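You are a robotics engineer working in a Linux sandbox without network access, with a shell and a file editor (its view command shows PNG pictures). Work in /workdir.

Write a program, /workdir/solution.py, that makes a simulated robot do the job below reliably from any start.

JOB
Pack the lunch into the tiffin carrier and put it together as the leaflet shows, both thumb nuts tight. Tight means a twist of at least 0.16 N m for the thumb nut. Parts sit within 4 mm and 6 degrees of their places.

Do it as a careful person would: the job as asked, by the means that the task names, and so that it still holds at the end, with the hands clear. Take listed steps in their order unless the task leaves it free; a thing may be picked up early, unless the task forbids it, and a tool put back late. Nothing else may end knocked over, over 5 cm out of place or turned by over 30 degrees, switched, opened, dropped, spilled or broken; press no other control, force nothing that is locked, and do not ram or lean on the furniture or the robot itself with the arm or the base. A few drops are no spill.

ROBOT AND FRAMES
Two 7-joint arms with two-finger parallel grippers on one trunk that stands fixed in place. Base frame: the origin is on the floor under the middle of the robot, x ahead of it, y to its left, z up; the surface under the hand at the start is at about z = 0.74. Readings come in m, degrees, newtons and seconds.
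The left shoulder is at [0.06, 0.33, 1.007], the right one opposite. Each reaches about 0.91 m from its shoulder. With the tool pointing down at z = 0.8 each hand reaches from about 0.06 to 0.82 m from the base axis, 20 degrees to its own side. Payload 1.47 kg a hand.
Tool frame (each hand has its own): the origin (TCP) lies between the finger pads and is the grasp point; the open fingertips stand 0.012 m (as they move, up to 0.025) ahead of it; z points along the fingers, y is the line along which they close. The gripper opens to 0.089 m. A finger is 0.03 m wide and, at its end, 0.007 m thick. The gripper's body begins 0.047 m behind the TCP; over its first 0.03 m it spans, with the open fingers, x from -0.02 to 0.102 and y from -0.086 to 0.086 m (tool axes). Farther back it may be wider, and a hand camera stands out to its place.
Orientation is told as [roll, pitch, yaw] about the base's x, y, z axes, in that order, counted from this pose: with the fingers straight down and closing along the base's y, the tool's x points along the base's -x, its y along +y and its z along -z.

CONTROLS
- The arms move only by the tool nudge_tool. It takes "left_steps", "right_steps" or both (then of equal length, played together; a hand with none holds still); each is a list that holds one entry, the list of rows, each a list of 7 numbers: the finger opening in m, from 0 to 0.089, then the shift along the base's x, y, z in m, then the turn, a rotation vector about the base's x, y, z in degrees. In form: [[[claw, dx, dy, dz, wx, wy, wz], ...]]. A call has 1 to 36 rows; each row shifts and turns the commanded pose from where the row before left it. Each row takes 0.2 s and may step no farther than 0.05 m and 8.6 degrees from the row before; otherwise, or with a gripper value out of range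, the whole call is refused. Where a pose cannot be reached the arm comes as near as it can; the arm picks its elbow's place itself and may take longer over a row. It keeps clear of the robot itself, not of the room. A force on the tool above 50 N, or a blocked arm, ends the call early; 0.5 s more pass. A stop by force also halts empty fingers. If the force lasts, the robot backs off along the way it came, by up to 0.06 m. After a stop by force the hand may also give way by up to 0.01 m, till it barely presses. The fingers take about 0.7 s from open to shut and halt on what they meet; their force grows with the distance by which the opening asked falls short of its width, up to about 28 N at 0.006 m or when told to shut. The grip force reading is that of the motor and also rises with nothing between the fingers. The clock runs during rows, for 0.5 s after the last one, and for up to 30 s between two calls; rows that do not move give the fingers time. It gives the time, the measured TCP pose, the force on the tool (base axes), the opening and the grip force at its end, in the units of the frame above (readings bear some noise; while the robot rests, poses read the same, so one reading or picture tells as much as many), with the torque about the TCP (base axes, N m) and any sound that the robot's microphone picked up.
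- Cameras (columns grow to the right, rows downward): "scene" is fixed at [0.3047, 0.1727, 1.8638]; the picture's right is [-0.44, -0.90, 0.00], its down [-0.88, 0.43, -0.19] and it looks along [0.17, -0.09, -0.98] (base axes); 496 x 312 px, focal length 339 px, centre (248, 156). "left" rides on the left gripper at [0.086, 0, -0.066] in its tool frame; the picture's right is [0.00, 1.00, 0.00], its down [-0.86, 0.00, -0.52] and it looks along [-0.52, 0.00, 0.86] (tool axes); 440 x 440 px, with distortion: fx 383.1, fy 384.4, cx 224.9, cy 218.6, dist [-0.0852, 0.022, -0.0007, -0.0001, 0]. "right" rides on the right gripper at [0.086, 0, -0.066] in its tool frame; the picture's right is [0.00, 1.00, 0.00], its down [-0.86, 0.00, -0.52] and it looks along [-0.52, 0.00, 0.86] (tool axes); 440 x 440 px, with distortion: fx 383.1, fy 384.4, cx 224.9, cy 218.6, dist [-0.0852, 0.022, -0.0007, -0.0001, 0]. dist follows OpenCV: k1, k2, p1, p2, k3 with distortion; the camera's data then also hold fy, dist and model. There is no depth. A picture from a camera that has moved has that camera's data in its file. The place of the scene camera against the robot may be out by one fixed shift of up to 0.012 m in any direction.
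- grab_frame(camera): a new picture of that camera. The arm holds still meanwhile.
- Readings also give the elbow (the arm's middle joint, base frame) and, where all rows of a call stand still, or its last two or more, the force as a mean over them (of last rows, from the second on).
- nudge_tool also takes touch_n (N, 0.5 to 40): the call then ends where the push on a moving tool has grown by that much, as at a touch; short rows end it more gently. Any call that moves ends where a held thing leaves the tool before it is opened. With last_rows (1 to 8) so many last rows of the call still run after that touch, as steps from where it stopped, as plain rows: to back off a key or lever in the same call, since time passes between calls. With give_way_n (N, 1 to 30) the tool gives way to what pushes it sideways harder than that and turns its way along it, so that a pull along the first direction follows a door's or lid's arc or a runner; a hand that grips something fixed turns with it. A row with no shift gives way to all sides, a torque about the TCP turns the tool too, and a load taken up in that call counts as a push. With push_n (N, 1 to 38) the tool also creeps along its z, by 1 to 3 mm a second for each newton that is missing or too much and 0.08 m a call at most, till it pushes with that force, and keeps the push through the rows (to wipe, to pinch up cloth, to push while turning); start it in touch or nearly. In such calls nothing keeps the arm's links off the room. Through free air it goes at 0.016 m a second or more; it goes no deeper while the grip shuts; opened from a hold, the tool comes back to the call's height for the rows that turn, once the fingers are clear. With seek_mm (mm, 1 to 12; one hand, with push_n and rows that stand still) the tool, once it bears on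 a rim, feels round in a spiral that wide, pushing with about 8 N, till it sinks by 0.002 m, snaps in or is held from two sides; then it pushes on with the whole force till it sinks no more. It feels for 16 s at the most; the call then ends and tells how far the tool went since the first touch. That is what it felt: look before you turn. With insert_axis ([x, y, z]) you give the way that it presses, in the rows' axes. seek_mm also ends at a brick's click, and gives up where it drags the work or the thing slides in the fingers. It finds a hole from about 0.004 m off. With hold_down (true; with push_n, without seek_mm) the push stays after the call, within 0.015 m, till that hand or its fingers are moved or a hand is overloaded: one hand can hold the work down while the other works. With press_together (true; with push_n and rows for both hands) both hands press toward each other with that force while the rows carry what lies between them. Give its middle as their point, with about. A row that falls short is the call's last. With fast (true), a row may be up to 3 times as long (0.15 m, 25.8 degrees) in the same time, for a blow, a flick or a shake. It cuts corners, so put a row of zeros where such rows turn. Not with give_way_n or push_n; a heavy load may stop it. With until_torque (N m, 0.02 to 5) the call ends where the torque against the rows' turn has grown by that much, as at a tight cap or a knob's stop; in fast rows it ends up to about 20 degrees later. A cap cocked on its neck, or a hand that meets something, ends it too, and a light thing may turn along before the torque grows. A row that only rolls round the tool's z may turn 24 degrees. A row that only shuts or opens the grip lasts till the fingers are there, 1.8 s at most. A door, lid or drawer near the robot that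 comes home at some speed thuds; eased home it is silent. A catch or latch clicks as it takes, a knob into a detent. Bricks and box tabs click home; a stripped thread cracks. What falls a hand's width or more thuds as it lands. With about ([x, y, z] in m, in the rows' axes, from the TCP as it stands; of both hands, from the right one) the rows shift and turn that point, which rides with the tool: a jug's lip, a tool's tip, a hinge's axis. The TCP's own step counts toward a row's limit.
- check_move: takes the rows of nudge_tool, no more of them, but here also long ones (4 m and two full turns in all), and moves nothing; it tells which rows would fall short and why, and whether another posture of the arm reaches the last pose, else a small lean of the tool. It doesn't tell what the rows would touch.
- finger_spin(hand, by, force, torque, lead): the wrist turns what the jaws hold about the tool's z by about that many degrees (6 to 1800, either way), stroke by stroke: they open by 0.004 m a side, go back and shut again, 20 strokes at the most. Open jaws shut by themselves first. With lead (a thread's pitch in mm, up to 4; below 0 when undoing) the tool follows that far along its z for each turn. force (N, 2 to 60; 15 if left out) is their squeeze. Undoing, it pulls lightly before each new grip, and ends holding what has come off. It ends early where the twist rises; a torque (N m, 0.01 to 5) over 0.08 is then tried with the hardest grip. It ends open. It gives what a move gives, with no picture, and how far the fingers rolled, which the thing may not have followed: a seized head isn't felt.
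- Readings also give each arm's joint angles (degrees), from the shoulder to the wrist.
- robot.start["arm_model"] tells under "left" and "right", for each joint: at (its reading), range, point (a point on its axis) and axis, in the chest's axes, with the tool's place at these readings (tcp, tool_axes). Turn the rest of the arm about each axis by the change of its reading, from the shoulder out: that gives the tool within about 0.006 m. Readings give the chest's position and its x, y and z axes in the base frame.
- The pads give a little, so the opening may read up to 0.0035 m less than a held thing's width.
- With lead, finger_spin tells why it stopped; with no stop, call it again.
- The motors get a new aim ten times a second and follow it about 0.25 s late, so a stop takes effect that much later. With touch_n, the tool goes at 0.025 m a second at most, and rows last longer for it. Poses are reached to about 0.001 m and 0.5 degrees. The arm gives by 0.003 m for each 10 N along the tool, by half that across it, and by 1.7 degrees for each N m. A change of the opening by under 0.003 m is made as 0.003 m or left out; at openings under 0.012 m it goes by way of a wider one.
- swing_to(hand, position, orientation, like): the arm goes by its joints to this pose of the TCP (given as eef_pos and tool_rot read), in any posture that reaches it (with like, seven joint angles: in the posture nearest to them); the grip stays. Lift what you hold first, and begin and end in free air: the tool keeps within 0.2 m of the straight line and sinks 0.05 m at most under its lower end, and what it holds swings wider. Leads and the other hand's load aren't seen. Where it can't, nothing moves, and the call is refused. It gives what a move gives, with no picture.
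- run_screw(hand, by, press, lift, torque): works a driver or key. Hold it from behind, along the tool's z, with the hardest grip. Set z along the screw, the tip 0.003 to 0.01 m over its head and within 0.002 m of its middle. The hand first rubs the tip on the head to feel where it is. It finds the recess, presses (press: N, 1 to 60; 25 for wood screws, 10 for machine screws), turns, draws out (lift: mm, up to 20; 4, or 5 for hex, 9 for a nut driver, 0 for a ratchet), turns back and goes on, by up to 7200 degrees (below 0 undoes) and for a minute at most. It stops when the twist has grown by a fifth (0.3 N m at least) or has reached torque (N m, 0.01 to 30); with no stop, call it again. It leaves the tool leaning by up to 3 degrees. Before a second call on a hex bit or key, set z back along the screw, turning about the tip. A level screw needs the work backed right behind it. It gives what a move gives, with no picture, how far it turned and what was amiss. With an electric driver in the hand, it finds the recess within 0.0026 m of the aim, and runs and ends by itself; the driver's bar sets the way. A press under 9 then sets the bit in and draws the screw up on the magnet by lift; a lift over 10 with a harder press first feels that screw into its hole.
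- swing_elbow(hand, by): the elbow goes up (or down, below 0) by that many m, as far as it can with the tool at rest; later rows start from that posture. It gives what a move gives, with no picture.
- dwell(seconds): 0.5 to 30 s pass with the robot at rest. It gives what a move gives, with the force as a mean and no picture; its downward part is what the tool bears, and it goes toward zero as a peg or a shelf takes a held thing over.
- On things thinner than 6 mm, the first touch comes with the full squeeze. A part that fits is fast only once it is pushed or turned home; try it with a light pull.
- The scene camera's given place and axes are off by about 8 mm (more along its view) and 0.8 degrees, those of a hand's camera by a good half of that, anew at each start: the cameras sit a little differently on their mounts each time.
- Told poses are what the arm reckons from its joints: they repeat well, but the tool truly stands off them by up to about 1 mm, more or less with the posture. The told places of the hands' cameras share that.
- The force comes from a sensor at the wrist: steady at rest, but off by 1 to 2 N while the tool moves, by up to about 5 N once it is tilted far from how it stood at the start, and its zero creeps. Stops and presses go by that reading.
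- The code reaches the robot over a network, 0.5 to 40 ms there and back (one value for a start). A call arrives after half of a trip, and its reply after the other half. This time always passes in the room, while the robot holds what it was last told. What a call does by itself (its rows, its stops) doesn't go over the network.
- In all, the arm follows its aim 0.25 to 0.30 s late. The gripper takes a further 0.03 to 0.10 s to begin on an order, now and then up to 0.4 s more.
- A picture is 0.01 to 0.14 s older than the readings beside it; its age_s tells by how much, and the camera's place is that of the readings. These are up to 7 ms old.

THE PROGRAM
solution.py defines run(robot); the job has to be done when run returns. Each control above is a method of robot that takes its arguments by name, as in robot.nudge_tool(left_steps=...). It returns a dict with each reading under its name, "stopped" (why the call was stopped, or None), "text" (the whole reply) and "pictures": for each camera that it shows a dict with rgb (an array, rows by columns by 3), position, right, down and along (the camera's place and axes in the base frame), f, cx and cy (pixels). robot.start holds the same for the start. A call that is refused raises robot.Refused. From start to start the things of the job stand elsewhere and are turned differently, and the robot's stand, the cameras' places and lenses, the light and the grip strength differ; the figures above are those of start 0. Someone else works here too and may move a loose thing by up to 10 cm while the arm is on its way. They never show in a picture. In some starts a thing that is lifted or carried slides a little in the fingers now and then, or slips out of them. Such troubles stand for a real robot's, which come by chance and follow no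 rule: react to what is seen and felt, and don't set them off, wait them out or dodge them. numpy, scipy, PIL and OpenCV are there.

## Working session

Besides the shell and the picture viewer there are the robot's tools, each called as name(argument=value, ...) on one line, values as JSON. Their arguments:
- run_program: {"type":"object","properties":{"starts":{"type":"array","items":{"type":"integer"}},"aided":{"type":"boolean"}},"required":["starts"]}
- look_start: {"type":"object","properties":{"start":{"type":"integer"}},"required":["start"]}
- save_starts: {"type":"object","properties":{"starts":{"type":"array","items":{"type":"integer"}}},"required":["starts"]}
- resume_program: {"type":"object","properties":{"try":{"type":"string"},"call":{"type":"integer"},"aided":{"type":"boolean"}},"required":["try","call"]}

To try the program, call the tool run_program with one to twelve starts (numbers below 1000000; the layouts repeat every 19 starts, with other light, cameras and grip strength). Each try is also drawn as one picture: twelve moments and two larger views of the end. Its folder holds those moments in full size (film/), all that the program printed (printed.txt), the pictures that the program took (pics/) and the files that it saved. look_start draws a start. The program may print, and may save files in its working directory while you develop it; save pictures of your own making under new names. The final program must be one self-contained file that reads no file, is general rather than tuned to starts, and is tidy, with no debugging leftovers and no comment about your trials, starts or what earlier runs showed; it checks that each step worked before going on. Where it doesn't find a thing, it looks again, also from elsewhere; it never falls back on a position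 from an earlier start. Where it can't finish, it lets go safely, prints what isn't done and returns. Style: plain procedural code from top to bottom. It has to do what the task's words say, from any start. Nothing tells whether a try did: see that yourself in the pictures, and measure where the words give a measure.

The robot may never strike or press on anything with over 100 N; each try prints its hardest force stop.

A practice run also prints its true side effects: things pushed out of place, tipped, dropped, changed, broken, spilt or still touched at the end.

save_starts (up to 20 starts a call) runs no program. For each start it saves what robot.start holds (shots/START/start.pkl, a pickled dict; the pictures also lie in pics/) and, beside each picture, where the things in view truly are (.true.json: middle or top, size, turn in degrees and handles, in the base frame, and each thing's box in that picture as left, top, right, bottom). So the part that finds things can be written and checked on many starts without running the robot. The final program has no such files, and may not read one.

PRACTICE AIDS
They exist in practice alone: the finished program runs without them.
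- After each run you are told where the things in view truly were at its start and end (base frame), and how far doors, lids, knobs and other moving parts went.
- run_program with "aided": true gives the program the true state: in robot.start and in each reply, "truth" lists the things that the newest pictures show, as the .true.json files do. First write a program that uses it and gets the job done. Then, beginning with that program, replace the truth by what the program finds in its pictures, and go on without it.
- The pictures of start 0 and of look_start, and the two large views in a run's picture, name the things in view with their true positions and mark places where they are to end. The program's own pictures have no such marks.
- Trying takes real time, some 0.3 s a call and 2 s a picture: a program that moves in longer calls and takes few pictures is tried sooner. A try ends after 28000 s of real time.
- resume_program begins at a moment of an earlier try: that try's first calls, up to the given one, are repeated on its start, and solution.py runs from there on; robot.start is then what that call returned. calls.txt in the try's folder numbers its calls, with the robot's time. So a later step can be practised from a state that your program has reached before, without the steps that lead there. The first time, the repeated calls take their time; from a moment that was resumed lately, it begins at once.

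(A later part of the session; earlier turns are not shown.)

```bash
cd /workdir && cat src/d_find.py src/e_look.py
```

```text
# ---------------------------------------------------------------- finding things

WOOD = np.array([193.0, 160.0, 121.0])
CELL = 0.002
TABLE_AREA = ((0.16, -0.75), (1.05, 0.75))
BOARD_SIZES = ((0.34, 0.3), (0.3, 0.3))
COLOURS = {  # ranges of hue, saturation and brightness
    "wood": (-75, -38, 0.19, 0.5, 60, 400), "grey": (-180, 180, 0, 0.12, 95, 400), "dark": (-180, 180, 0, 9, 0, 105),
    "green": (-140, -95, 0.2, 9, 40, 400), "yellow": (-92, -64, 0.45, 9, 40, 400), "pink": (-30, 5, 0.2, 0.6, 40, 400),
    "leaf": (-130, -92, 0.55, 9, 20, 400), "red": (-22, 15, 0.35, 9, 20, 400), "blue": (95, 155, 0.15, 9, 30, 400),
    "straw": (-100, -45, 0.1, 0.55, 60, 400), "brown": (-50, -28, 0.42, 0.95, 30, 400),
    "brass": (-100, -62, 0.7, 9, 20, 400)}


def coloured(view, colour):
    """Mask of the pixels of a colour."""
    image = view["image"] * STATE["gains"][view["hand"]] + 4
    red, blue = np.log(image[..., 0] / image[..., 1]), np.log(image[..., 2] / image[..., 1])
    tones = np.dstack([np.degrees(np.arctan2(blue, red)), np.hypot(red, blue), image[..., 1]])
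    return cv2.inRange(tones, COLOURS[colour][::2], COLOURS[colour][1::2]) > 0


def balance_colours(hand, views):
    for _ in range(3):
        wood = np.vstack([view["image"][coloured(view, "wood") & (view["rgb"][..., 0] < 250)] for view in views])
        STATE["gains"][hand] = WOOD / np.median(wood, axis=0)


def disc(radius):
    return cv2.getStructuringElement(cv2.MORPH_ELLIPSE, (2 * int(radius) + 1,) * 2)


def stranded(view, distance):
    """Mask of areas that are pale and full of fine lines."""
    pixel = distance / view["focal"][0]
    grey = cv2.GaussianBlur(view["image"][..., 1], (0, 0), 0.7)
    lines = cv2.morphologyEx(grey, cv2.MORPH_BLACKHAT, disc(0.002 / pixel + 1)) > 0.0045 / distance * grey + 0.8
    closed = cv2.morphologyEx(lines.astype(np.uint8), cv2.MORPH_CLOSE, disc(0.005 / pixel))
    closed &= cv2.morphologyEx(coloured(view, "straw").astype(np.uint8), cv2.MORPH_CLOSE, disc(0.004 / pixel))
    return cv2.morphologyEx(closed, cv2.MORPH_OPEN, disc(0.011 / pixel)) > 0


def mask_of(view, colour, point):
    """Soft mask of a colour, or of strands at about the distance of a point."""
    mask = stranded(view, length(view["camera"][:3, 3] - point)) if colour == "strands" else coloured(view, colour)
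    return cv2.GaussianBlur(mask.astype(np.float32), (0, 0), 1.0)


def ground_grid(low, high):
    return np.dstack(np.meshgrid(np.arange(low[0], high[0], CELL), np.arange(low[1], high[1], CELL), indexing="ij"))


def edge_directions(image):
    """Per cell a complex number: its size tells how clear an edge is, its angle is twice that of the edge's normal."""
    slope = cv2.Sobel(image, -1, 0, 1) + 1j * cv2.Sobel(image, -1, 1, 0)
    return (slope ** 2).sum(axis=2) / ((np.abs(slope) ** 2).sum(axis=2) + 90 ** 2)


def mosaic(views, feature, grid, z):
    """Mean over the views of a colour, or of the edge directions, as seen on the level z."""
    points = np.c_[grid.reshape(-1, 2), np.full(grid[..., 0].size, z)]
    total, count = 0.0, 0.2
    for view in views:
        pixels = project(view, points).reshape(grid.shape)
        free = sample(view["free"], pixels)
        if feature == "circle":
            total = total + free * edge_directions(sample(view["image"], pixels))
        else:
            total = total + free * sample(mask_of(view, feature, point_seen(view, view["centre"], z)), pixels)
        count = count + free
    return total / count


def tier_marks(colour):
    return [("circle", 0.0506, 0.058, 0.064, 1.0), (colour, 0.035, 0.045, 0.07, 1.5)]


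def spot_marks(colour, z, inner, outer, weight=1.0):
    return [(colour, z, 0, inner, weight), (colour, z, outer, outer + 0.012, -1.5)]


MARKS = {  # what shows from above in a ring round a part's middle: feature, height, inner and outer radius, weight
    "green tier": tier_marks("green"), "yellow tier": tier_marks("yellow"), "pink tier": tier_marks("pink"),
    "frame": [("circle", 0.0, 0.059, 0.063, 1.5), ("dark", 0.025, 0, 0.01, -1.0), ("circle", 0.0506, 0.058, 0.064, -0.5)],
    "lid": [("circle", 0.012, 0.06, 0.064, 1.0), *spot_marks("dark", 0.03, 0.009, 0.018, 0.6)],
    "handle": spot_marks("brown", 0.0736, 0.03, 0.042, 3.0),
    "nut": [("circle", 0.013, 0.01, 0.014, 0.8), ("circle", 0.013, 0.002, 0.005, 0.5), *spot_marks("brass", 0.01, 0.011, 0.024, 0.6)],
    "parcel": spot_marks("leaf", 0.02, 0.024, 0.04), "noodles": spot_marks("strands", 0.025, 0.028, 0.052),
    "red pot": spot_marks("red", 0.028, 0.019, 0.032), "blue pot": spot_marks("blue", 0.028, 0.019, 0.032)}


def likely_spots(name, views, grid, floor):
    """The places on a level that look most like a part from above, best first, as (x, y, likeness)."""
    offsets = CELL * (np.arange(-36, 37)[:, None] + 1j * np.arange(-36, 37))
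    likeness = 0.0
    for feature, z, inner, outer, weight in MARKS[sort_of(name)]:
        kernel = (np.abs(offsets) >= inner) & (np.abs(offsets) <= outer)
        kernel = kernel / kernel.sum() * (np.exp(-2j * np.angle(offsets)) if feature == "circle" else 1)
        likeness = likeness + weight * fftconvolve(mosaic(views, feature, grid, floor + z), kernel, "same").real
    peaks = (likeness == cv2.dilate(likeness, np.ones((15, 15)))) & (likeness > 0.15)
    spots = np.c_[grid[peaks], likeness[peaks]]
    return spots[np.argsort(-spots[:, 2])]


SOFT = ("parcel", "noodles")
FALLEN = {"pot": ((20, 0), (85, 0), (180, 0)), "nut": ((90, 0), (180, 0)), "parcel": ((20, 0), (0, 20), (90, 0), (0, 90)),
          "tier": ((22, 0), (90, 0), (165, 0)), "lid": ((20, 0),)}
ROUND = ("pot", "nut", "lid")
SMALL = ("parcel", "pot", "nut", "noodles")
FREE = np.array([0.004, 0.004, 0.004, 3, 3, 4])
LEVEL = np.array([0.005, 0.005, 0, 0, 0, 6])
LYING = np.array([0.005, 0.005, 0.0002, 2, 2, 8])
ANYHOW = np.array([0.01, 0.01, 0.006, 8, 8, 8])


def leaf_image(view, point):
    """An image that is dark where the picture has the colour of a parcel's leaf."""
    leaf, closer = coloured(view, "leaf"), disc(0.005 * view["focal"][0] / length(view["camera"][:3, 3] - point))
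    masks = np.dstack([leaf, leaf | coloured(view, "green")]).astype(np.float32)
    return 150 * (1 - cv2.GaussianBlur(cv2.morphologyEx(masks, cv2.MORPH_CLOSE, closer), (0, 0), 1.0))


def prepared(name, views, point):
    """The views that show a point; soft food has a vague outline, so for it they hold its colour or its strands."""
    views = [view for view in views if sample(view["free"], project(view, point + ring(0.02, 0, 6))[None]).any()]
    if kind_of(name) not in SOFT:
        return views
    return [{**view, "image": line_directions(view) if name == "noodles" else leaf_image(view, point)} for view in views]


def match(name, views, pose):
    if name == "noodles":
        return strand_score(views, pose)
    return edge_score(views, pose, edges_of(name, pose), 2.2 if kind_of(name) == "parcel" else 1.0)


def resting(name, spot, attitude):
    """Pose of a part that lies in an attitude with its mark over a spot."""
    mark = apply(attitude, MARKS[sort_of(name)][0][1] * UP)
    return shift(*(spot - (*mark[:2], apply(attitude, SHAPES[kind_of(name)])[:, 2].min()))) @ attitude


def likeliest(name, views, poses):
    """The pose that suits the pictures best, though it may be some pixels off."""
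    if name == "noodles":
        return max(poses, key=lambda pose: strand_score(views, pose))
    return max(poses, key=lambda pose: sum(edge_support(view, pose, edges_of(name, pose), shifts_within(8)).max() for view in views))


def best_heading(name, views, spot, attitude=np.eye(4)):
    headings = (0,) if kind_of(name) in ROUND else range(0, 360 if tilt_of(attitude) else 180, 3)
    return likeliest(name, views, [resting(name, spot, turn(z=heading) @ attitude) for heading in headings])


def sloped(name, pose):
    """A level pose laid onto the plane that fits the ground under it, which differs at the edge of a board."""
    points = apply(pose, SHAPES[kind_of(name)]) * (1, 1, 0)
    centre = points.mean(axis=0)
    points = np.vstack([(points - centre) * share for share in (0.3, 0.6, 0.9)])
    along_x, along_y, height = np.linalg.lstsq(points + UP, ground_height(points + centre), rcond=None)[0]
    return shift(*centre[:2], height) @ turn(np.degrees(along_y), -np.degrees(along_x)) @ turn(z=heading_of(pose[:3, 0]))


def fit_upright(name, views, start):
    """An upright part stands level unless it clearly leans; it is likelier to lean at the edge of a board."""
    level = fit_part(name, views, start, LEVEL)
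    leaning = sloped(name, level)
    bonus = 0.03 if tilt_of(leaning) > 2 else 0.2
    leaning = fit_part(name, views, leaning, LYING if kind_of(name) == "nut" else FREE)
    points = apply(level, SHAPES[kind_of(name)])
    buried = (table_height(points, -0.002) - points[:, 2]).max() > 0.007
    return level if not buried and match(name, views, level) + bonus > match(name, views, leaning) else leaning


def fit_fallen(name, views, spot):
    """Fits of the ways in which a part may lie after a fall; a large one may also lean on something."""
    kind = kind_of(name)
    starts = [resting(name, spot, turn(z=heading) @ turn(*rotation)) for rotation in FALLEN.get(kind, ()) for heading in range(0, 360, 30)]
    if kind in SMALL:
        return [fit_part(name, views, start, LYING if fallen(start) else FREE, (16, 8, 6, 4, 2.5)) for start in starts]
    if kind == "handle":
        starts = [shift(z=higher) for higher in (0, 0.007, 0.014, 0.025)] @ best_heading(name, views, spot, turn(x=92))
    poses = [fit_part(name, views, start, ANYHOW, (36, 14, 9, 6, 4, 2.5)[kind == "handle":]) for start in starts]
    poses = sorted(poses, key=lambda pose: match(name, views, pose))[-3:]
    if kind == "tier":
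        poses = [likeliest(name, views, [pose @ turn(z=angle) for angle in range(0, 180, 3)]) for pose in poses]
    return [fit_part(name, views, pose, FREE, (6, 4, 3, 2.5)) for pose in poses]


def examine(name, views, spot):
    """The best fitting way for a part to lie at a spot, and how well it fits."""
    views = prepared(name, views, spot + 0.01 * UP)
    if len(views) < 2:
        return np.eye(4), 0.0
    poses = [fit_upright(name, views, best_heading(name, views, spot))]
    if kind_of(name) == "nut":  # looks much the same upside down
        poses.append(fit_part(name, views, resting(name, spot, turn(x=180)), LEVEL))
    if max(match(name, views, pose) for pose in poses) < (0.8 if kind_of(name) in SMALL else 0.6):
        poses += fit_fallen(name, views, spot)
    return max(((pose, match(name, views, pose) - 0.1 * (45 < tilt_of(pose) < 179.9)) for pose in poses), key=lambda fit: fit[1])


def find_boards(views, grid, evidence):
    """Pose and size of each board; `evidence` is high for their colour and low for the table's."""
    offsets = CELL * (np.arange(-125, 126)[:, None] + 1j * np.arange(-125, 126))
    options, boards = [], []
    for size, heading in itertools.product(BOARD_SIZES, range(-24, 25, 3)):
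        local = offsets * np.exp(-1j * np.radians(heading))
        outside = np.maximum(np.abs(local.real) - size[0] / 2, np.abs(local.imag) - size[1] / 2)
        likeness = fftconvolve(evidence, -np.sign(outside) * (np.abs(outside) < 0.03), "same")
        peaks = likeness == cv2.dilate(likeness, np.ones((101, 101)))
        options += [(value, size, shift(*spot, TABLE) @ turn(z=heading)) for value, spot in zip(likeness[peaks], grid[peaks])]
    for _ in BOARD_SIZES:
        _, size, pose = max(options, key=lambda option: option[0])
        options = [option for option in options if option[1] != size and length(option[2][:3, 3] - pose[:3, 3]) > 0.28]
        points = rectangle(size, BOARD_THICKNESS)
        edges = stacked(*[line_edge(start, end, 40) for start, end in zip(points, np.roll(points, 1, axis=0))])
        boards.append((fit_edges(views, pose, edges, LEVEL, (8, 5, 3)), np.array(size)))
    return boards


def map_table(views):
    """Finds the two boards, the wall at the table's right end, and the leaflet that rises where the bare table ends ahead."""
    grid = ground_grid(*TABLE_AREA)
    wood = mosaic(views, "wood", grid, TABLE)
    STATE["boards"] = find_boards(views, grid, mosaic(views, "grey", grid, TABLE + BOARD_THICKNESS) - wood)
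    boards = ground_height(np.c_[grid.reshape(-1, 2), np.zeros(wood.size)]).reshape(wood.shape) > TABLE
    table = cv2.morphologyEx((wood > 0.3).astype(np.uint8), cv2.MORPH_OPEN, disc(8)) | boards
    beyond = cv2.morphologyEx(1 - table, cv2.MORPH_OPEN, np.ones((65, 65))) > 0
    row, column = np.argwhere(boards).mean(axis=0).astype(int)
    wall = np.median([grid[0, np.flatnonzero(line[:column]).max(initial=0), 1] for line in beyond[row - 40:row + 40]])
    fronts = [grid[row + np.append(beyond[row:, index], True).argmax() - 1, index] for index in range(0, wood.shape[1], 10)]
    ramp = [(x + 0.19 * share, y, TABLE + 0.27 * share) for x, y in fronts for share in np.linspace(0, 1, 17) if x > grid[row, 0, 0] + 0.1]
    STATE["wall"] = wall = max(wall, min(pose[1, 3] for pose, _ in STATE["boards"]) - 0.38)
    STATE["fixtures"] = stacked(ramp, [(x, wall, z) for x in np.arange(0.1, 0.9, 0.02) for z in np.arange(TABLE, 1.4, 0.02)])


def vacant(spot, name):
    """True if no other known part lies at a spot, or only the carrier that the part may have got into."""
    others = [other for other in PLACES if other != name and other not in STATE["packed"] and other != "frame"]
    others += [other for other in STATE["packed"] if sort_of(other) == sort_of(name)]
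    return all(cv2.pointPolygonTest(cv2.convexHull(cloud_of(other)[:, :2].astype(np.float32)), spot[:2].tolist(), False) < 0 for other in others)


def share_of(colour, views, points):
    return np.mean([sample(mask_of(view, colour, points[0]), project(view, points)[None]) for view in views])


def genuine(name, views, pose):
    """False where the fit of a tier or the lid has caught on another round part."""
    views = prepared(name, views, middle(name, pose))
    if name == "lid" and views:
        return share_of("dark", views, apply(pose, ring(0.005, 0.029, 12))) > 0.12
    if kind_of(name) == "tier" and views:
        return max(("green", "yellow", "pink"), key=lambda colour: share_of(colour, views, apply(pose, ring(0.061, 0.025, 90)))) in name
    return bool(views)


def footing(name, x, y):
    """The point on which a part would rest at a spot; the top tier bears a large one on its rim."""
    height = ground_height(np.array([[x, y, 0]]))[0]
    on_rim = kind_of(name) not in SMALL and kind_of(top_part()) == "tier" and height > TABLE + BOARD_THICKNESS
    return np.array([x, y, height + 0.043 * on_rim])


def locate(name, views, area, floor=TABLE + 0.005):
    """Searches an area for a part and notes its pose; tells whether it was found."""
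    levels = (floor, floor - 0.06) if name == "handle" else (floor,)  # its wooden bar lies low once it has fallen over
    spots = [spot for level in levels for spot in likely_spots(name, views, ground_grid(*area), level) if vacant(spot, name)]
    fits = [(None, 0.0)]
    for x, y, likeness in sorted(spots, key=lambda spot: -spot[2])[:3]:
        pose, score = examine(name, views, footing(name, x, y))
        fits.append((pose, score + 0.15 * min(likeness, 1) if score > 0.45 and genuine(name, views, pose) else 0.0))
        if fits[-1][1] > 0.75:
            break
    pose, score = max(fits, key=lambda fit: fit[1])
    if score > 0.58:
        PLACES[name] = pose
    return score > 0.58


def area_round(point, reach):
    return point[:2] - reach, point[:2] + reach


# ---------------------------------------------------------------- looking round

SURVEY = {  # places of the camera over the table: x, y, heading, lean
    "left": ((0.55, 0.5, 19, 10), (0.55, 0.31, -2, 10), (0.55, 0.12, -23, 10), (0.72, 0.12, -18, 26), (0.72, 0.31, -2, 26), (0.72, 0.5, 14, 26)),
    "right": ((0.58, 0.02, 34, 5), (0.58, -0.15, 19, 5), (0.52, -0.24, 90, 5), (0.56, -0.3, 3, 10),
              (0.72, -0.3, 3, 26), (0.72, -0.13, 17, 26), (0.72, 0.04, 29, 26))}
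SEARCH_ORDER = ("green tier", "pink tier", "yellow tier", "lid", "frame", "handle", "noodles",
                "parcel 1", "parcel 2", "blue pot", "red pot", "nut 1", "nut 2")


def pictures_from(hand, poses):
    views = []
    for pose in poses:
        travel(hand, pose)
        views.append(take_picture(hand))
    return views


def survey():
    """Pictures of the whole table, from a little elsewhere each time."""
    offset = 0.015 * ((STATE["surveys"] + 1) % 3 - 1)
    STATE["surveys"] += 1
    return [view for hand in HANDS for view in pictures_from(
        hand, [tool((x + offset, y + offset, 1.17), heading, lean) @ shift(*-CAMERA) for x, y, heading, lean in SURVEY[hand]])]


def calibrate(hand, views):
    """Measures how a hand's camera sits, on a tier or the lid that stands level and handy."""
    grid, options = ground_grid(*TABLE_AREA), []
    for name in ("green tier", "yellow tier", "pink tier", "lid"):
        for x, y, likeness in likely_spots(name, views, grid, TABLE + 0.005)[:3]:
            inner, outer = (ground_height(np.array([[x, y, 0]]), margin)[0] for margin in (-0.02, 0.075))
            awkward = abs(length(SHOULDER[hand][:2] - (x, y)) - 0.48) + 0.3 * (inner != outer) + (SIDE[hand] * y < 0)
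            if likeness > (0.55 if name == "lid" else 0.85):
                options.append((awkward - 2 * min(likeness, 0.9), name, x, y, inner))
    for _, name, *spot in sorted(options)[:3]:
        pose, edges = shift(*spot), EDGES["lid"] if name == "lid" else RIM
        poses = view_poses(hand, apply(pose, edges[:, :3].mean(axis=0)), 8, (0.18, 0.36), (-10, 5, 20, 35, 45))
        close = pictures_from(hand, poses)
        showing = [view for view in views if len(visible_edges(view, pose, edges)[0]) > 0.7 * len(edges)]
        if fit_mount(hand, close + showing, pose, edges) > 0.55:
            return
        STATE["mount"][hand] = np.zeros(8)
    raise Setback(f"the {hand} camera could not be measured")


def look_closer(name, views):
    """Takes near views of the spots that look most like a part; tells whether it was found at one."""
    for x, y, _ in [spot for spot in likely_spots(name, views, ground_grid(*TABLE_AREA), TABLE + 0.005) if vacant(spot, name)][:3]:
        hand, spot = HANDS[int(y < 0.05)], np.array([x, y, TABLE + 0.02])
        try:
            if locate(name, pictures_from(hand, view_poses(hand, spot, 2)), area_round(spot, 0.08)):
                return True
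        except Setback as setback:
            print(f"No near view: {setback}.")
    return False


def find_loose_parts(views):
    """Finds afresh all that is not packed; a part may also have dropped onto the carrier."""
    loose = [name for name in SEARCH_ORDER if name not in STATE["packed"] and (name != "frame" or not STATE["packed"])]
    last_seen = {name: PLACES.pop(name) for name in loose if name in PLACES}
    for name in loose:
        if not locate(name, views, TABLE_AREA) and STATE["packed"]:
            centre = PLACES["frame"][:3, 3]
            locate(name, views, area_round(centre, 0.09), footing(name, *centre[:2])[2])
    for name in loose:
        if name not in PLACES and not look_closer(name, views) and name in last_seen:
            PLACES[name] = last_seen[name]


def explore():
    views = survey()
    for hand in HANDS:
        balance_colours(hand, [view for view in views if view["hand"] == hand])
    map_table(views)
    for x, y, _ in likely_spots("frame", views, ground_grid(*TABLE_AREA), TABLE + 0.005)[:1]:
        STATE["fixtures"] = stacked(STATE["fixtures"], *[ring(ROD_OFFSET, z, 24, x) + (0, y, TABLE) for z in np.linspace(0, ROD_TOP, 12)])
    for hand in HANDS:
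        if not STATE["mount"][hand].any():
            calibrate(hand, [view for view in views if view["hand"] == hand])
    views = [aimed(view) for view in views]
    map_table(views)
    find_loose_parts(views)
    missing = [name for name in SEARCH_ORDER if name not in PLACES]
    if missing:
        raise Setback("not found: " + ", ".join(missing))


def look_at(hand, name):
    """Finds a loose part from close by; returns the views."""
    centre = middle(name, PLACES[name])
    views = pictures_from(hand, view_poses(hand, centre, 3 if name == "frame" else 2))
    if not locate(name, views, area_round(centre, 0.14), footing(name, *centre[:2])[2]):
        showing = prepared(name, views, centre)
        pose = fit_part(name, showing, PLACES[name], FREE)
        if match(name, showing, pose) < 0.5:
            raise Setback(f"the {name} is not where it was")
        PLACES[name] = pose
    return views


def place_carrier(pose):
    PLACES["frame"] = pose
    PLACES.update({name: pose @ seat for name, seat in STATE["packed"].items()})


def find_carrier(views, area):
    """Finds the carrier where it was, else in an area by its uppermost part; if that is covered, the rods have to do."""
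    def fitted(start):
        for edges, doubt in ((edges_of("frame", start), 0.0), (carrier_edges((), 0.155), 0.16)):
            pose = fit_edges(views, start, edges, LEVEL, (12, 8, 6, 4, 3, 2.5))
            yield edge_score(views, pose, edges, 2.0) - doubt, pose @ turn(z=180 * (pose[:3, 0] @ PLACES["frame"][:3, 0] < 0))
    fits, level = list(fitted(PLACES["frame"])), PLACES["frame"][2, 3]
    if fits[0][0] < 0.8:
        mark = "handle" if "handle" in STATE["packed"] else top_part()
        for x, y, _ in likely_spots(mark, views, ground_grid(*area), level + SEATS.get(mark, 0.005))[:2]:
            fits += fitted(best_heading("frame", views, np.array([x, y, table_height(np.array([[x, y, 0]]))[0]])))
    score, pose = max(fits, key=lambda fit: fit[0])
    if score > 0.54:
        place_carrier(pose)
    return score > 0.54


def measure_carrier(hand):
    """Measures where the rods stand, as this hand sees them; returns the views."""
    for _ in range(3):
        before = PLACES["frame"][:3, 3]
        views = pictures_from(hand, view_poses(hand, before + 0.15 * UP, 3, (0.23,), (-10, 0, 10)))
        if not find_carrier(views, area_round(before, 0.15)):
            break
        if length(PLACES["frame"][:3, 3] - before) < 0.03:
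            place_carrier(fit_edges(views, PLACES["frame"], carrier_edges((), 0.11), LEVEL / 3, (3, 2.5, 2)))
            return views
    raise Setback("the carrier is not where it was")
```

```bash
cd /workdir && cat src/f_handle.py
```

```text
# ---------------------------------------------------------------- taking and putting down

def wall_spot(angle, heading):
    return 0.0595 * np.cos(np.radians(angle)), 0.0595 * np.sin(np.radians(angle)), 0.045, heading


GRIPS = {  # spots held (x, y, z, heading; the part's axes), how far behind them the TCP stands, width, squeeze
    "frame": (((ROD_OFFSET, 0, 0.1845, 90), (ROD_OFFSET, 0, 0.1845, -90)), 0.0, 0.006, 0.006),
    "tier": ((wall_spot(63, -27), wall_spot(-63, 27)), 0.014, 0.006, 0.006),
    "parcel": (((0, 0, 0.016, 0),), 0.016, 0.052, 0.003), "noodles": (((0, 0, 0.015, 0),), 0.014, 0.053, 0.004),
    "pot": (((0, 0, 0.025, 0),), 0.0155, 0.042, 0.003), "lid": (((0, 0, 0.023, 0),), 0.015, 0.021, 0.021),
    "handle": (((0, 0, 0.0683, 0),), 0.014, 0.0155, 0.0155), "nut": (((0, 0, 0.009, 0),), 0.02, 0.024, 0.024)}
SLANTS = {  # leans and rolls of the tool with which a part can go straight into the carrier
    "noodles": ((8, 0),), "handle": ((0, 0), (0, 12), (0, -12), (0, 24), (0, -24))}
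PLAY = {  # how a held part may shift and turn, in the tool's axes
    "tier": (0.0007, 0.0005, 0.002, 0.7, 1.5, 1.5), "handle": (0.0005, 0.0005, 0.002, 1, 1, 0.5),
    "lid": (0.001, 0.0005, 0.002, 1, 2, 0), "nut": (0.0007, 0.0005, 0.001, 0.7, 2, 0)}
TIPPING_LEAN = 45
HANGING_LENGTH = 0.163  # of a tier under the ear by which it is held
LAYING_ARC = np.radians(np.linspace(80, 36, 8))  # how steep the line from the table to that ear is while the tier is laid over
SOFT_GRIP = 4.5  # N
FOOD = (*SOFT, "pot")


def wide_enough(name, width):
    return min(IDLE_OPENING, width + (0.007 if in_carrier(name) else 0.012 if kind_of(name) == "nut" else 0.018))


def grasp_at(name, base, spot, lean, roll=0):
    kind = kind_of(name)
    return base @ tool(spot[:3], spot[3], lean) @ turn(x=roll) @ shift(np.clip(lean / 30, -1, 1) * 0.006 * (kind == "nut"), 0, -GRIPS[kind][1])


def fallen_grasps(name):
    """Ways to hold a part that has fallen over: leaning, to tip it up, or from above, to turn it to a handier heading."""
    pose = PLACES[name]
    on_side = tilt_of(pose) < 135
    first = heading_of(-pose[:3, 2] if on_side else pose[:3, 0])
    for angle, lean in itertools.product(range(0, 360, 30 if kind_of(name) in ROUND and not on_side else 180), (TIPPING_LEAN, 0, 15, -15)):
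        hold = grasp_at(name, shift(*middle(name, pose)), (0, 0, 0, first + angle), lean)
        width = np.ptp(cloud_of(name) @ hold[:3, 1])
        if width < 0.08 and not (lean == TIPPING_LEAN and on_side and angle):
            yield pose, hold, width, "tip" if lean == TIPPING_LEAN else "turn", float(lean != TIPPING_LEAN)


def fallen_handle_grasps(name):
    """The handle is tipped up held across its posts; to bring it where that can be done, its bars or a sleeve serve too."""
    pose = PLACES[name]
    foot = heading_of(-pose[:3, 2])
    yield pose, tool(apply(pose, 0.063 * UP) + 0.0166 * UP, foot, TIPPING_LEAN), 0.0748, "tip", 0.0
    spots = ((0, 0.06, 0, 0.0748), (0, 0.056, 90, 0.04), (ROD_OFFSET, 0.017, 0, 0.018), (-ROD_OFFSET, 0.017, 0, 0.018))
    for (x, z, heading, width), angle, lean in itertools.product(spots, (0, 180), (0, 15, -15)):
        hold = tool(apply(pose, np.array([x, 0, z])), foot + heading + angle, lean) @ shift(z=0.005 - abs(lean) / 4000 - fingertip(width))
        yield pose, hold, width, "turn", 1 + 5 * abs(x) + abs(lean) / 50


def ear_grip(slant, heading):
    """A grip across a tier's ear; the fingers point at the tier's middle, or with a slant of 90 the way that it is open."""
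    return shift(ROD_OFFSET, 0, 0.039) @ turn(y=90 + slant) @ tool((-0.005, 0, 0.017), heading)


def fallen_tier_grasps(name):
    """Held across an ear, a tier swings down between the fingers and hangs there."""
    for angle, slant, heading in itertools.product((0, 180), range(90, -1, -15), (0, 180)):
        part = PLACES[name] @ turn(z=angle)
        hold = part @ ear_grip(slant, heading)
        if tilt_of(hold) > 115:
            yield part, hold, 0.0175, "hang", (180 - tilt_of(hold)) / 100 - part[2, 0]


def grasps(name):
    """Ways to hold a part as it stands: its pose (turned where it is symmetric), the tool's, the width, the use and a cost."""
    kind = kind_of(name)
    spots, _, width, _ = GRIPS[kind]
    for angle, spot in itertools.product(range(0, 360, 15 if kind in ROUND else 180), spots):
        part = PLACES[name] @ turn(z=angle)
        for lean, roll in SLANTS.get(kind, ((0, 0),)):
            yield part, grasp_at(name, part, spot, lean, roll), width, "fit", abs(roll) / 60
        for lean in (15, -15, 30):
            yield part, grasp_at(name, part, spot, lean), width, "move", 0.3 + abs(lean) / 100
        for lean in (0, 15, -15, 30) * (kind == "parcel"):
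            yield part, grasp_at(name, part, (*spot[:3], 90), lean), 0.038, "move", 0.4 + abs(lean) / 100


def cramped_grasps(name, plain):
    """Grasps that get a part out of a tier where it lies amiss: off its middle or aslant, to keep off wall and rods."""
    rolls, lifts = ((0,), (0, 0.004)) if kind_of(name) in ROUND else ((0, 6, -6, 12, -12), (0, 0.004, 0.008))
    for (part, pose, width, use, cost), aside, roll, higher in itertools.product(plain, (0, 0.006, -0.006, 0.01, -0.01), rolls, lifts):
        cramped = shift(z=higher) @ pose @ shift(z=0.015) @ turn(x=roll) @ shift(aside, 0, -0.015)
        yield part, cramped, width, "move" if use == "fit" else use, cost + 30 * abs(aside) + abs(roll) / 40 + 60 * higher


def sinking(pose, opening):
    """How far the fingertips would reach under the height that they have to keep over the ground."""
    tips = np.vstack([apply(pose, corners(box)) for width in (opening, opening - 0.012) for box in finger_boxes(max(width, 0))[:2]])
    tips = np.vstack(np.linspace(tips, tips.reshape(-1, 2, 4, 3)[:, ::-1].reshape(-1, 3), 9))
    return (ground_height(tips, 0.003) + 0.0015 - tips[:, 2]).max()


def approach(hand, pose):
    """The way down to a pose: from travel height, by a place to look from, and along the fingers at last."""
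    near = pose @ shift(z=-0.03)
    hover = above(hand, near, near[2, 3] + 0.055)
    return [above(hand, hover, TRAVEL_HEIGHT), hover, near, pose]


def effort(hand, pose, opening, cloud, least_room=0.004):
    """What it costs to go to a pose; infinite if the arm cannot or the gripper would touch something."""
    if not (reachable(hand, pose) and clearance(pose, opening, cloud) > least_room and reachable(hand, pose @ shift(z=-0.03))):
        return np.inf
    way = approach(hand, pose)
    room = min(clearance(start + share * (end - start), opening, cloud) for start, end in zip(way, way[1:]) for share in (0.33, 0.67, 1))
    joints, span = posture(hand, pose)
    if room < least_room or not reachable(hand, way[0]):
        return np.inf
    return 30 * max(0, 0.016 - room) + 300 * max(0, 0.004 - room) + abs(joints[6]) / 900 + 3 * max(0, span - 0.58) + 2 * length((way[0] - pose)[:2, 3])


def holds(name, hands):
    """The feasible ways to take a part, cheapest first."""
    cloud, cramped, options = obstacles(name), in_carrier(name) and kind_of(name) in FOOD, []
    after_fall = {"handle": fallen_handle_grasps, "tier": fallen_tier_grasps}.get(kind_of(name), fallen_grasps)
    plain = after_fall(name) if fallen(PLACES[name]) else grasps(name)
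    for part, pose, width, use, cost in cramped_grasps(name, plain) if cramped else plain:
        opening = wide_enough(name, width)
        lift = max(0.0, sinking(pose, opening))
        pose = shift(z=lift) @ pose
        for hand in hands if lift < 0.0045 else ():
            options.append({"name": name, "hand": hand, "part": part, "grip": inverse(part) @ pose, "width": width, "use": use,
                            "cost": cost + 60 * lift + effort(hand, pose, opening, cloud, 0.0005 if cramped else 0.004)})
    return sorted([option for option in options if option["cost"] < np.inf], key=lambda option: option["cost"])


def grip_force(hand):
    return STATE["reading"][hand + "_grip_force"]


def check_hold(hold):
    hand = hold["hand"]
    between = gap(hand) > STATE["opening"][hand] + 0.0005 or grip_force(hand) > 1.2
    if not between or not -0.005 - 0.003 * (kind_of(hold["name"]) in SOFT) < gap(hand) - hold["width"] < 0.003:
        raise Setback(f"the {hold['name']} is not held as it should be")


def shut_on(hold):
    """Shuts the fingers on a part; on soft food a little farther each time, until the grip is just firm."""
    hand, kind = hold["hand"], kind_of(hold["name"])
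    opening = max(0.0, hold["width"] - GRIPS[kind][3])
    set_opening(hand, hold["width"] + 0.003)
    set_opening(hand, opening)
    for _ in range(3 * (kind in SOFT)):
        if grip_force(hand) > SOFT_GRIP - 1.2:
            break
        opening -= (SOFT_GRIP - grip_force(hand)) / 2400
        set_opening(hand, opening + 0.006)
        set_opening(hand, opening)
    check_hold(hold)


def carry_height(hold):
    """Height of the TCP at which the held part passes over the rods, or the frame over all the rest."""
    under = (hold["part"] @ hold["grip"])[2, 3] - apply(hold["part"], SHAPES[kind_of(hold["name"])])[:, 2].min()
    if hold["use"] == "hang":
        under = HANGING_LENGTH + 0.017
    return max(TRAVEL_HEIGHT, under + (0.84 if hold["name"] == "frame" else PLACES["frame"][2, 3] + ROD_TOP + 0.012))


def reach_for(name, hand, pose, step):
    """Goes to a pose at a part; the shorter the step, the lighter the touch that stops it."""
    if move(hand, pose, step=step, touch_n=1.5 + 900 * step):
        raise Setback(f"the fingers met something at the {name}")


def still_there(name, views):
    pose = fit_part(name, views, PLACES[name], FREE / 4, (8, 6, 4, 3)) if views else PLACES[name]
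    return not views or match(name, views, pose) > 0.25 and length(middle(name, pose) - middle(name, PLACES[name])) < 0.006


def way_out(name):
    """The shortest level shift that brings a part out from under its neighbours without pushing them."""
    own, cloud = cloud_of(name), obstacles(name)
    cloud = cloud[(cloud[:, 2] > own[:, 2].min() + 0.004) & (distance_to(cloud, own) < 0.12)]
    sides, low = ConvexHull(own[:, :2]).equations, cloud[:, 2] < own[:, 2].max()

    def overlap(points, way):
        return -((points[:, :2] - way[:2]) @ sides[:, :2].T + sides[:, 2]).max(axis=1).min(initial=1.0)
    if in_carrier(name) or tilt_of(PLACES[name]) > 10 or overlap(cloud, np.zeros(3)) < -0.001:
        return np.zeros(3)
    allowed = max(0.0, overlap(cloud[low], np.zeros(3))) + 0.001
    ways = (way for distance in np.arange(1, 20) * 0.006 for way in ring(distance, 0.003, 36) if overlap(cloud, way) < -0.005)
    return next((way for way in ways if all(overlap(cloud[low], step) < allowed for step in np.linspace(0, way, 12))), np.zeros(3))


def take(hold, views):
    """Takes a part, with two more looks on the way down; gives up, and tells so, if the part has moved."""
    name, hand, centre = hold["name"], hold["hand"], middle(hold["name"], hold["part"])
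    spread = (LEVEL if tilt_of(hold["part"]) < 0.1 else FREE) / 3
    travel(hand, approach(hand, hold["part"] @ hold["grip"])[1])
    views = prepared(name, views + [take_picture(hand)], centre)
    pose = fit_part(name, views, hold["part"], spread, (6, 4, 3, 2.5))
    if match(name, views[-1:], pose) < 0.3:
        return False
    hold["part"] = PLACES[name] = pose
    *_, near, grasp = approach(hand, pose @ hold["grip"])
    set_opening(hand, wide_enough(name, hold["width"]))
    reach_for(name, hand, near, 0.005)
    if not still_there(name, prepared(name, [take_picture(hand)], centre)):
        return False
    reach_for(name, hand, grasp, 0.001 if kind_of(name) in SOFT else 0.003)
    settle(hand, grasp)
    hold["grip"] = inverse(pose) @ tool_pose(hand)
    shut_on(hold)
    STATE["hold"] = hold
    way = HANGING_LENGTH * UP if hold["use"] == "hang" else way_out(name)
    for step in (way * UP, way) if way.any() else ():
        move(hand, shift(*step) @ grasp, step=0.008)
    rise(hand, carry_height(hold))
    check_hold(hold)
    return True


def measure_hold(hold):
    """Sees how the part sits in the fingers now, since it may slide there; returns the view."""
    kind = kind_of(hold["name"])
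    check_hold(hold)
    view = take_picture(hold["hand"])
    if kind in HELD_EDGES and not fallen(hold["part"]):
        start, edges, axes = view["tool"] @ inverse(hold["grip"]), HELD_EDGES[kind], shift(z=GRIPS[kind][0][0][2])
        axes[:3, :3] = hold["grip"][:3, :3]
        fits = [(fit_edges([view], shift(z=-drop) @ start, edges, np.array(PLAY[kind]), (14, 9, 6, 4, 3), axes), drop) for drop in (0, 0.004, 0.008)]
        score, pose = max(((edge_score([view], pose, edges, 1.0) - 8 * drop, pose) for pose, drop in fits), key=lambda fit: fit[0])
        if score > 0.4:
            hold["grip"] = inverse(pose) @ view["tool"]
    return view


def let_go(hold, goal):
    """Opens the fingers a little and draws them off the part."""
    hand = hold["hand"]
    PLACES[hold["name"]] = goal
    set_opening(hand, hold["width"] + (0.006 if kind_of(hold["name"]) in ("parcel", "pot") else 0.011))
    play(hand, [np.zeros(6)] * 2)
    STATE["hold"] = None
    move(hand, tool_pose(hand) @ shift(z=-0.03), step=0.01)
    rise(hand)
    set_opening(hand, IDLE_OPENING)


def lower(hand, distance, force=2.5):
    """Goes down until a touch; returns the distance that was left."""
    end = shift(z=-distance) @ tool_pose(hand)
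    for left, step in ((0.008, 0.004), (0.0, 0.001)):
        drop = tool_pose(hand)[2, 3] - end[2, 3] - left
        count = int(np.ceil(drop / step))
        if count > 0 and play(hand, [np.r_[0, 0, -drop / count, 0, 0, 0]] * count + [np.zeros(6)], touch_n=force):
            break
    return tool_pose(hand)[2, 3] - end[2, 3]


def landing(hold, goal):
    """The tool's poses from where a part touches the ground to where it is let go; a hanging tier is laid over in an arc."""
    if hold["use"] != "hang":
        return [goal @ hold["grip"]]
    end = goal @ ear_grip(-18, 180 * (hold["grip"][1, 1] > 0))
    arc = apply(turn(z=heading_of(goal[:3, 0])), HANGING_LENGTH * np.c_[np.cos(LAYING_ARC), 0 * LAYING_ARC, np.sin(LAYING_ARC)])
    return [shift(*point) @ end for point in arc - arc[-1]]


def put_down(hold, goal):
    hand = hold["hand"]
    travel(hand, approach(hand, landing(hold, goal)[0])[1], carry_height(hold))
    measure_hold(hold)
    first, *rest = landing(hold, goal)
    settle(hand, shift(z=0.025) @ first)
    lower(hand, 0.05 if rest else 0.025 if kind_of(hold["name"]) in SOFT else 0.029)
    higher = tool_pose(hand)[2, 3] - first[2, 3]
    if higher > 0.016:
        raise Setback(f"the {hold['name']} came down on something")
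    for index, pose in enumerate(rest, 1):
        move(hand, shift(z=higher * (1 - (index / len(rest)) ** 3)) @ pose, step=0.006)
    STATE["brought"].pop(hold["name"], None)
    let_go(hold, goal)


def level_spots(radius):
    """Spots on the boards, between them and on to the wall where a thing of some radius stands level."""
    outline = np.vstack([apply(pose, rectangle(size)) for pose, size in STATE["boards"]])[:, :2]
    at_wall = [(x, STATE["wall"]) for x, _ in outline[np.argsort(outline[:, 1])[:2]]]
    hull = cv2.convexHull(np.vstack([outline, at_wall]).astype(np.float32))
    grid = ground_grid(*TABLE_AREA)[::8, ::8].reshape(-1, 2)
    spots = np.array([(x, y, 0) for x, y in grid.tolist() if cv2.pointPolygonTest(hull, (x, y), True) > radius])
    spots[:, 2] = ground_height(spots, radius)
    return spots[spots[:, 2] == ground_height(spots, -radius)]


def distance_to(spots, cloud):
    return length(spots[:, None, :2] - cloud[:, :2]).min(axis=1)


def rest_attitude(hold):
    """How a held part is to be set down: level; a fallen one with its foot along x, and tipped up if it is held for that."""
    part = hold["part"]
    if hold["use"] in ("fit", "move"):
        return np.eye(4)
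    if hold["use"] == "hang":
        return turn(y=-25)
    if hold["name"] == "handle":
        return turn(z=-90) @ turn(x=92 * (hold["use"] == "turn"))
    attitude = turn(z=-heading_of(-part[:3, 2] if tilt_of(part) < 135 else (part @ hold["grip"])[:3, 0])) @ part
    tipping = TIPPING_LEAN + 30  # any farther, and the camera would meet the table
    return turn(y=tipping * (hold["use"] == "tip")) @ attitude


def free_rest(hold, keep_clear):
    """A pose in which to set a held part down with room round it: level, or tipped up if it has fallen over."""
    name, hand = hold["name"], hold["hand"]
    radius = length(SHAPES[kind_of(name)][:, :2]).max()
    cloud, spots = obstacles(name), level_spots(min(radius, 0.04) + 0.012)
    room = np.minimum(distance_to(spots, cloud) - radius, distance_to(spots, keep_clear) - max(0.13, radius + 0.09))
    reach = {side: length((spots - SHOULDER[side])[:, :2]) for side in HANDS}
    cost = 8 * np.maximum(0, 0.06 - room) + np.abs(reach[hand] - 0.52) + np.maximum(0, reach[other(hand)] - 0.66) / 2
    attitude, opening = rest_attitude(hold), hold["width"] + 0.012
    for spot in spots[np.argsort(cost + 9 * (room < 0.012))][:min(80, (room >= 0.012).sum())]:
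        options = []
        for angle in (0, 30, -30) if hold["use"] == "turn" else range(0, 360, 30):
            goal = resting(name, spot, turn(z=heading_of(spot - SHOULDER[hand]) + angle) @ attitude)
            goal = shift(z=max(0.0, sinking(landing(hold, goal)[-1], opening))) @ goal
            wobbly = name == "handle" and np.ptp(ground_height(apply(goal, SHAPES[name] * 1.1))) > 0
            options.append((np.inf if wobbly else max(effort(hand, pose, opening, cloud) for pose in landing(hold, goal)[::7]), angle, goal))
        if min(options)[0] < np.inf:
            return min(options)[2]
    return None
```

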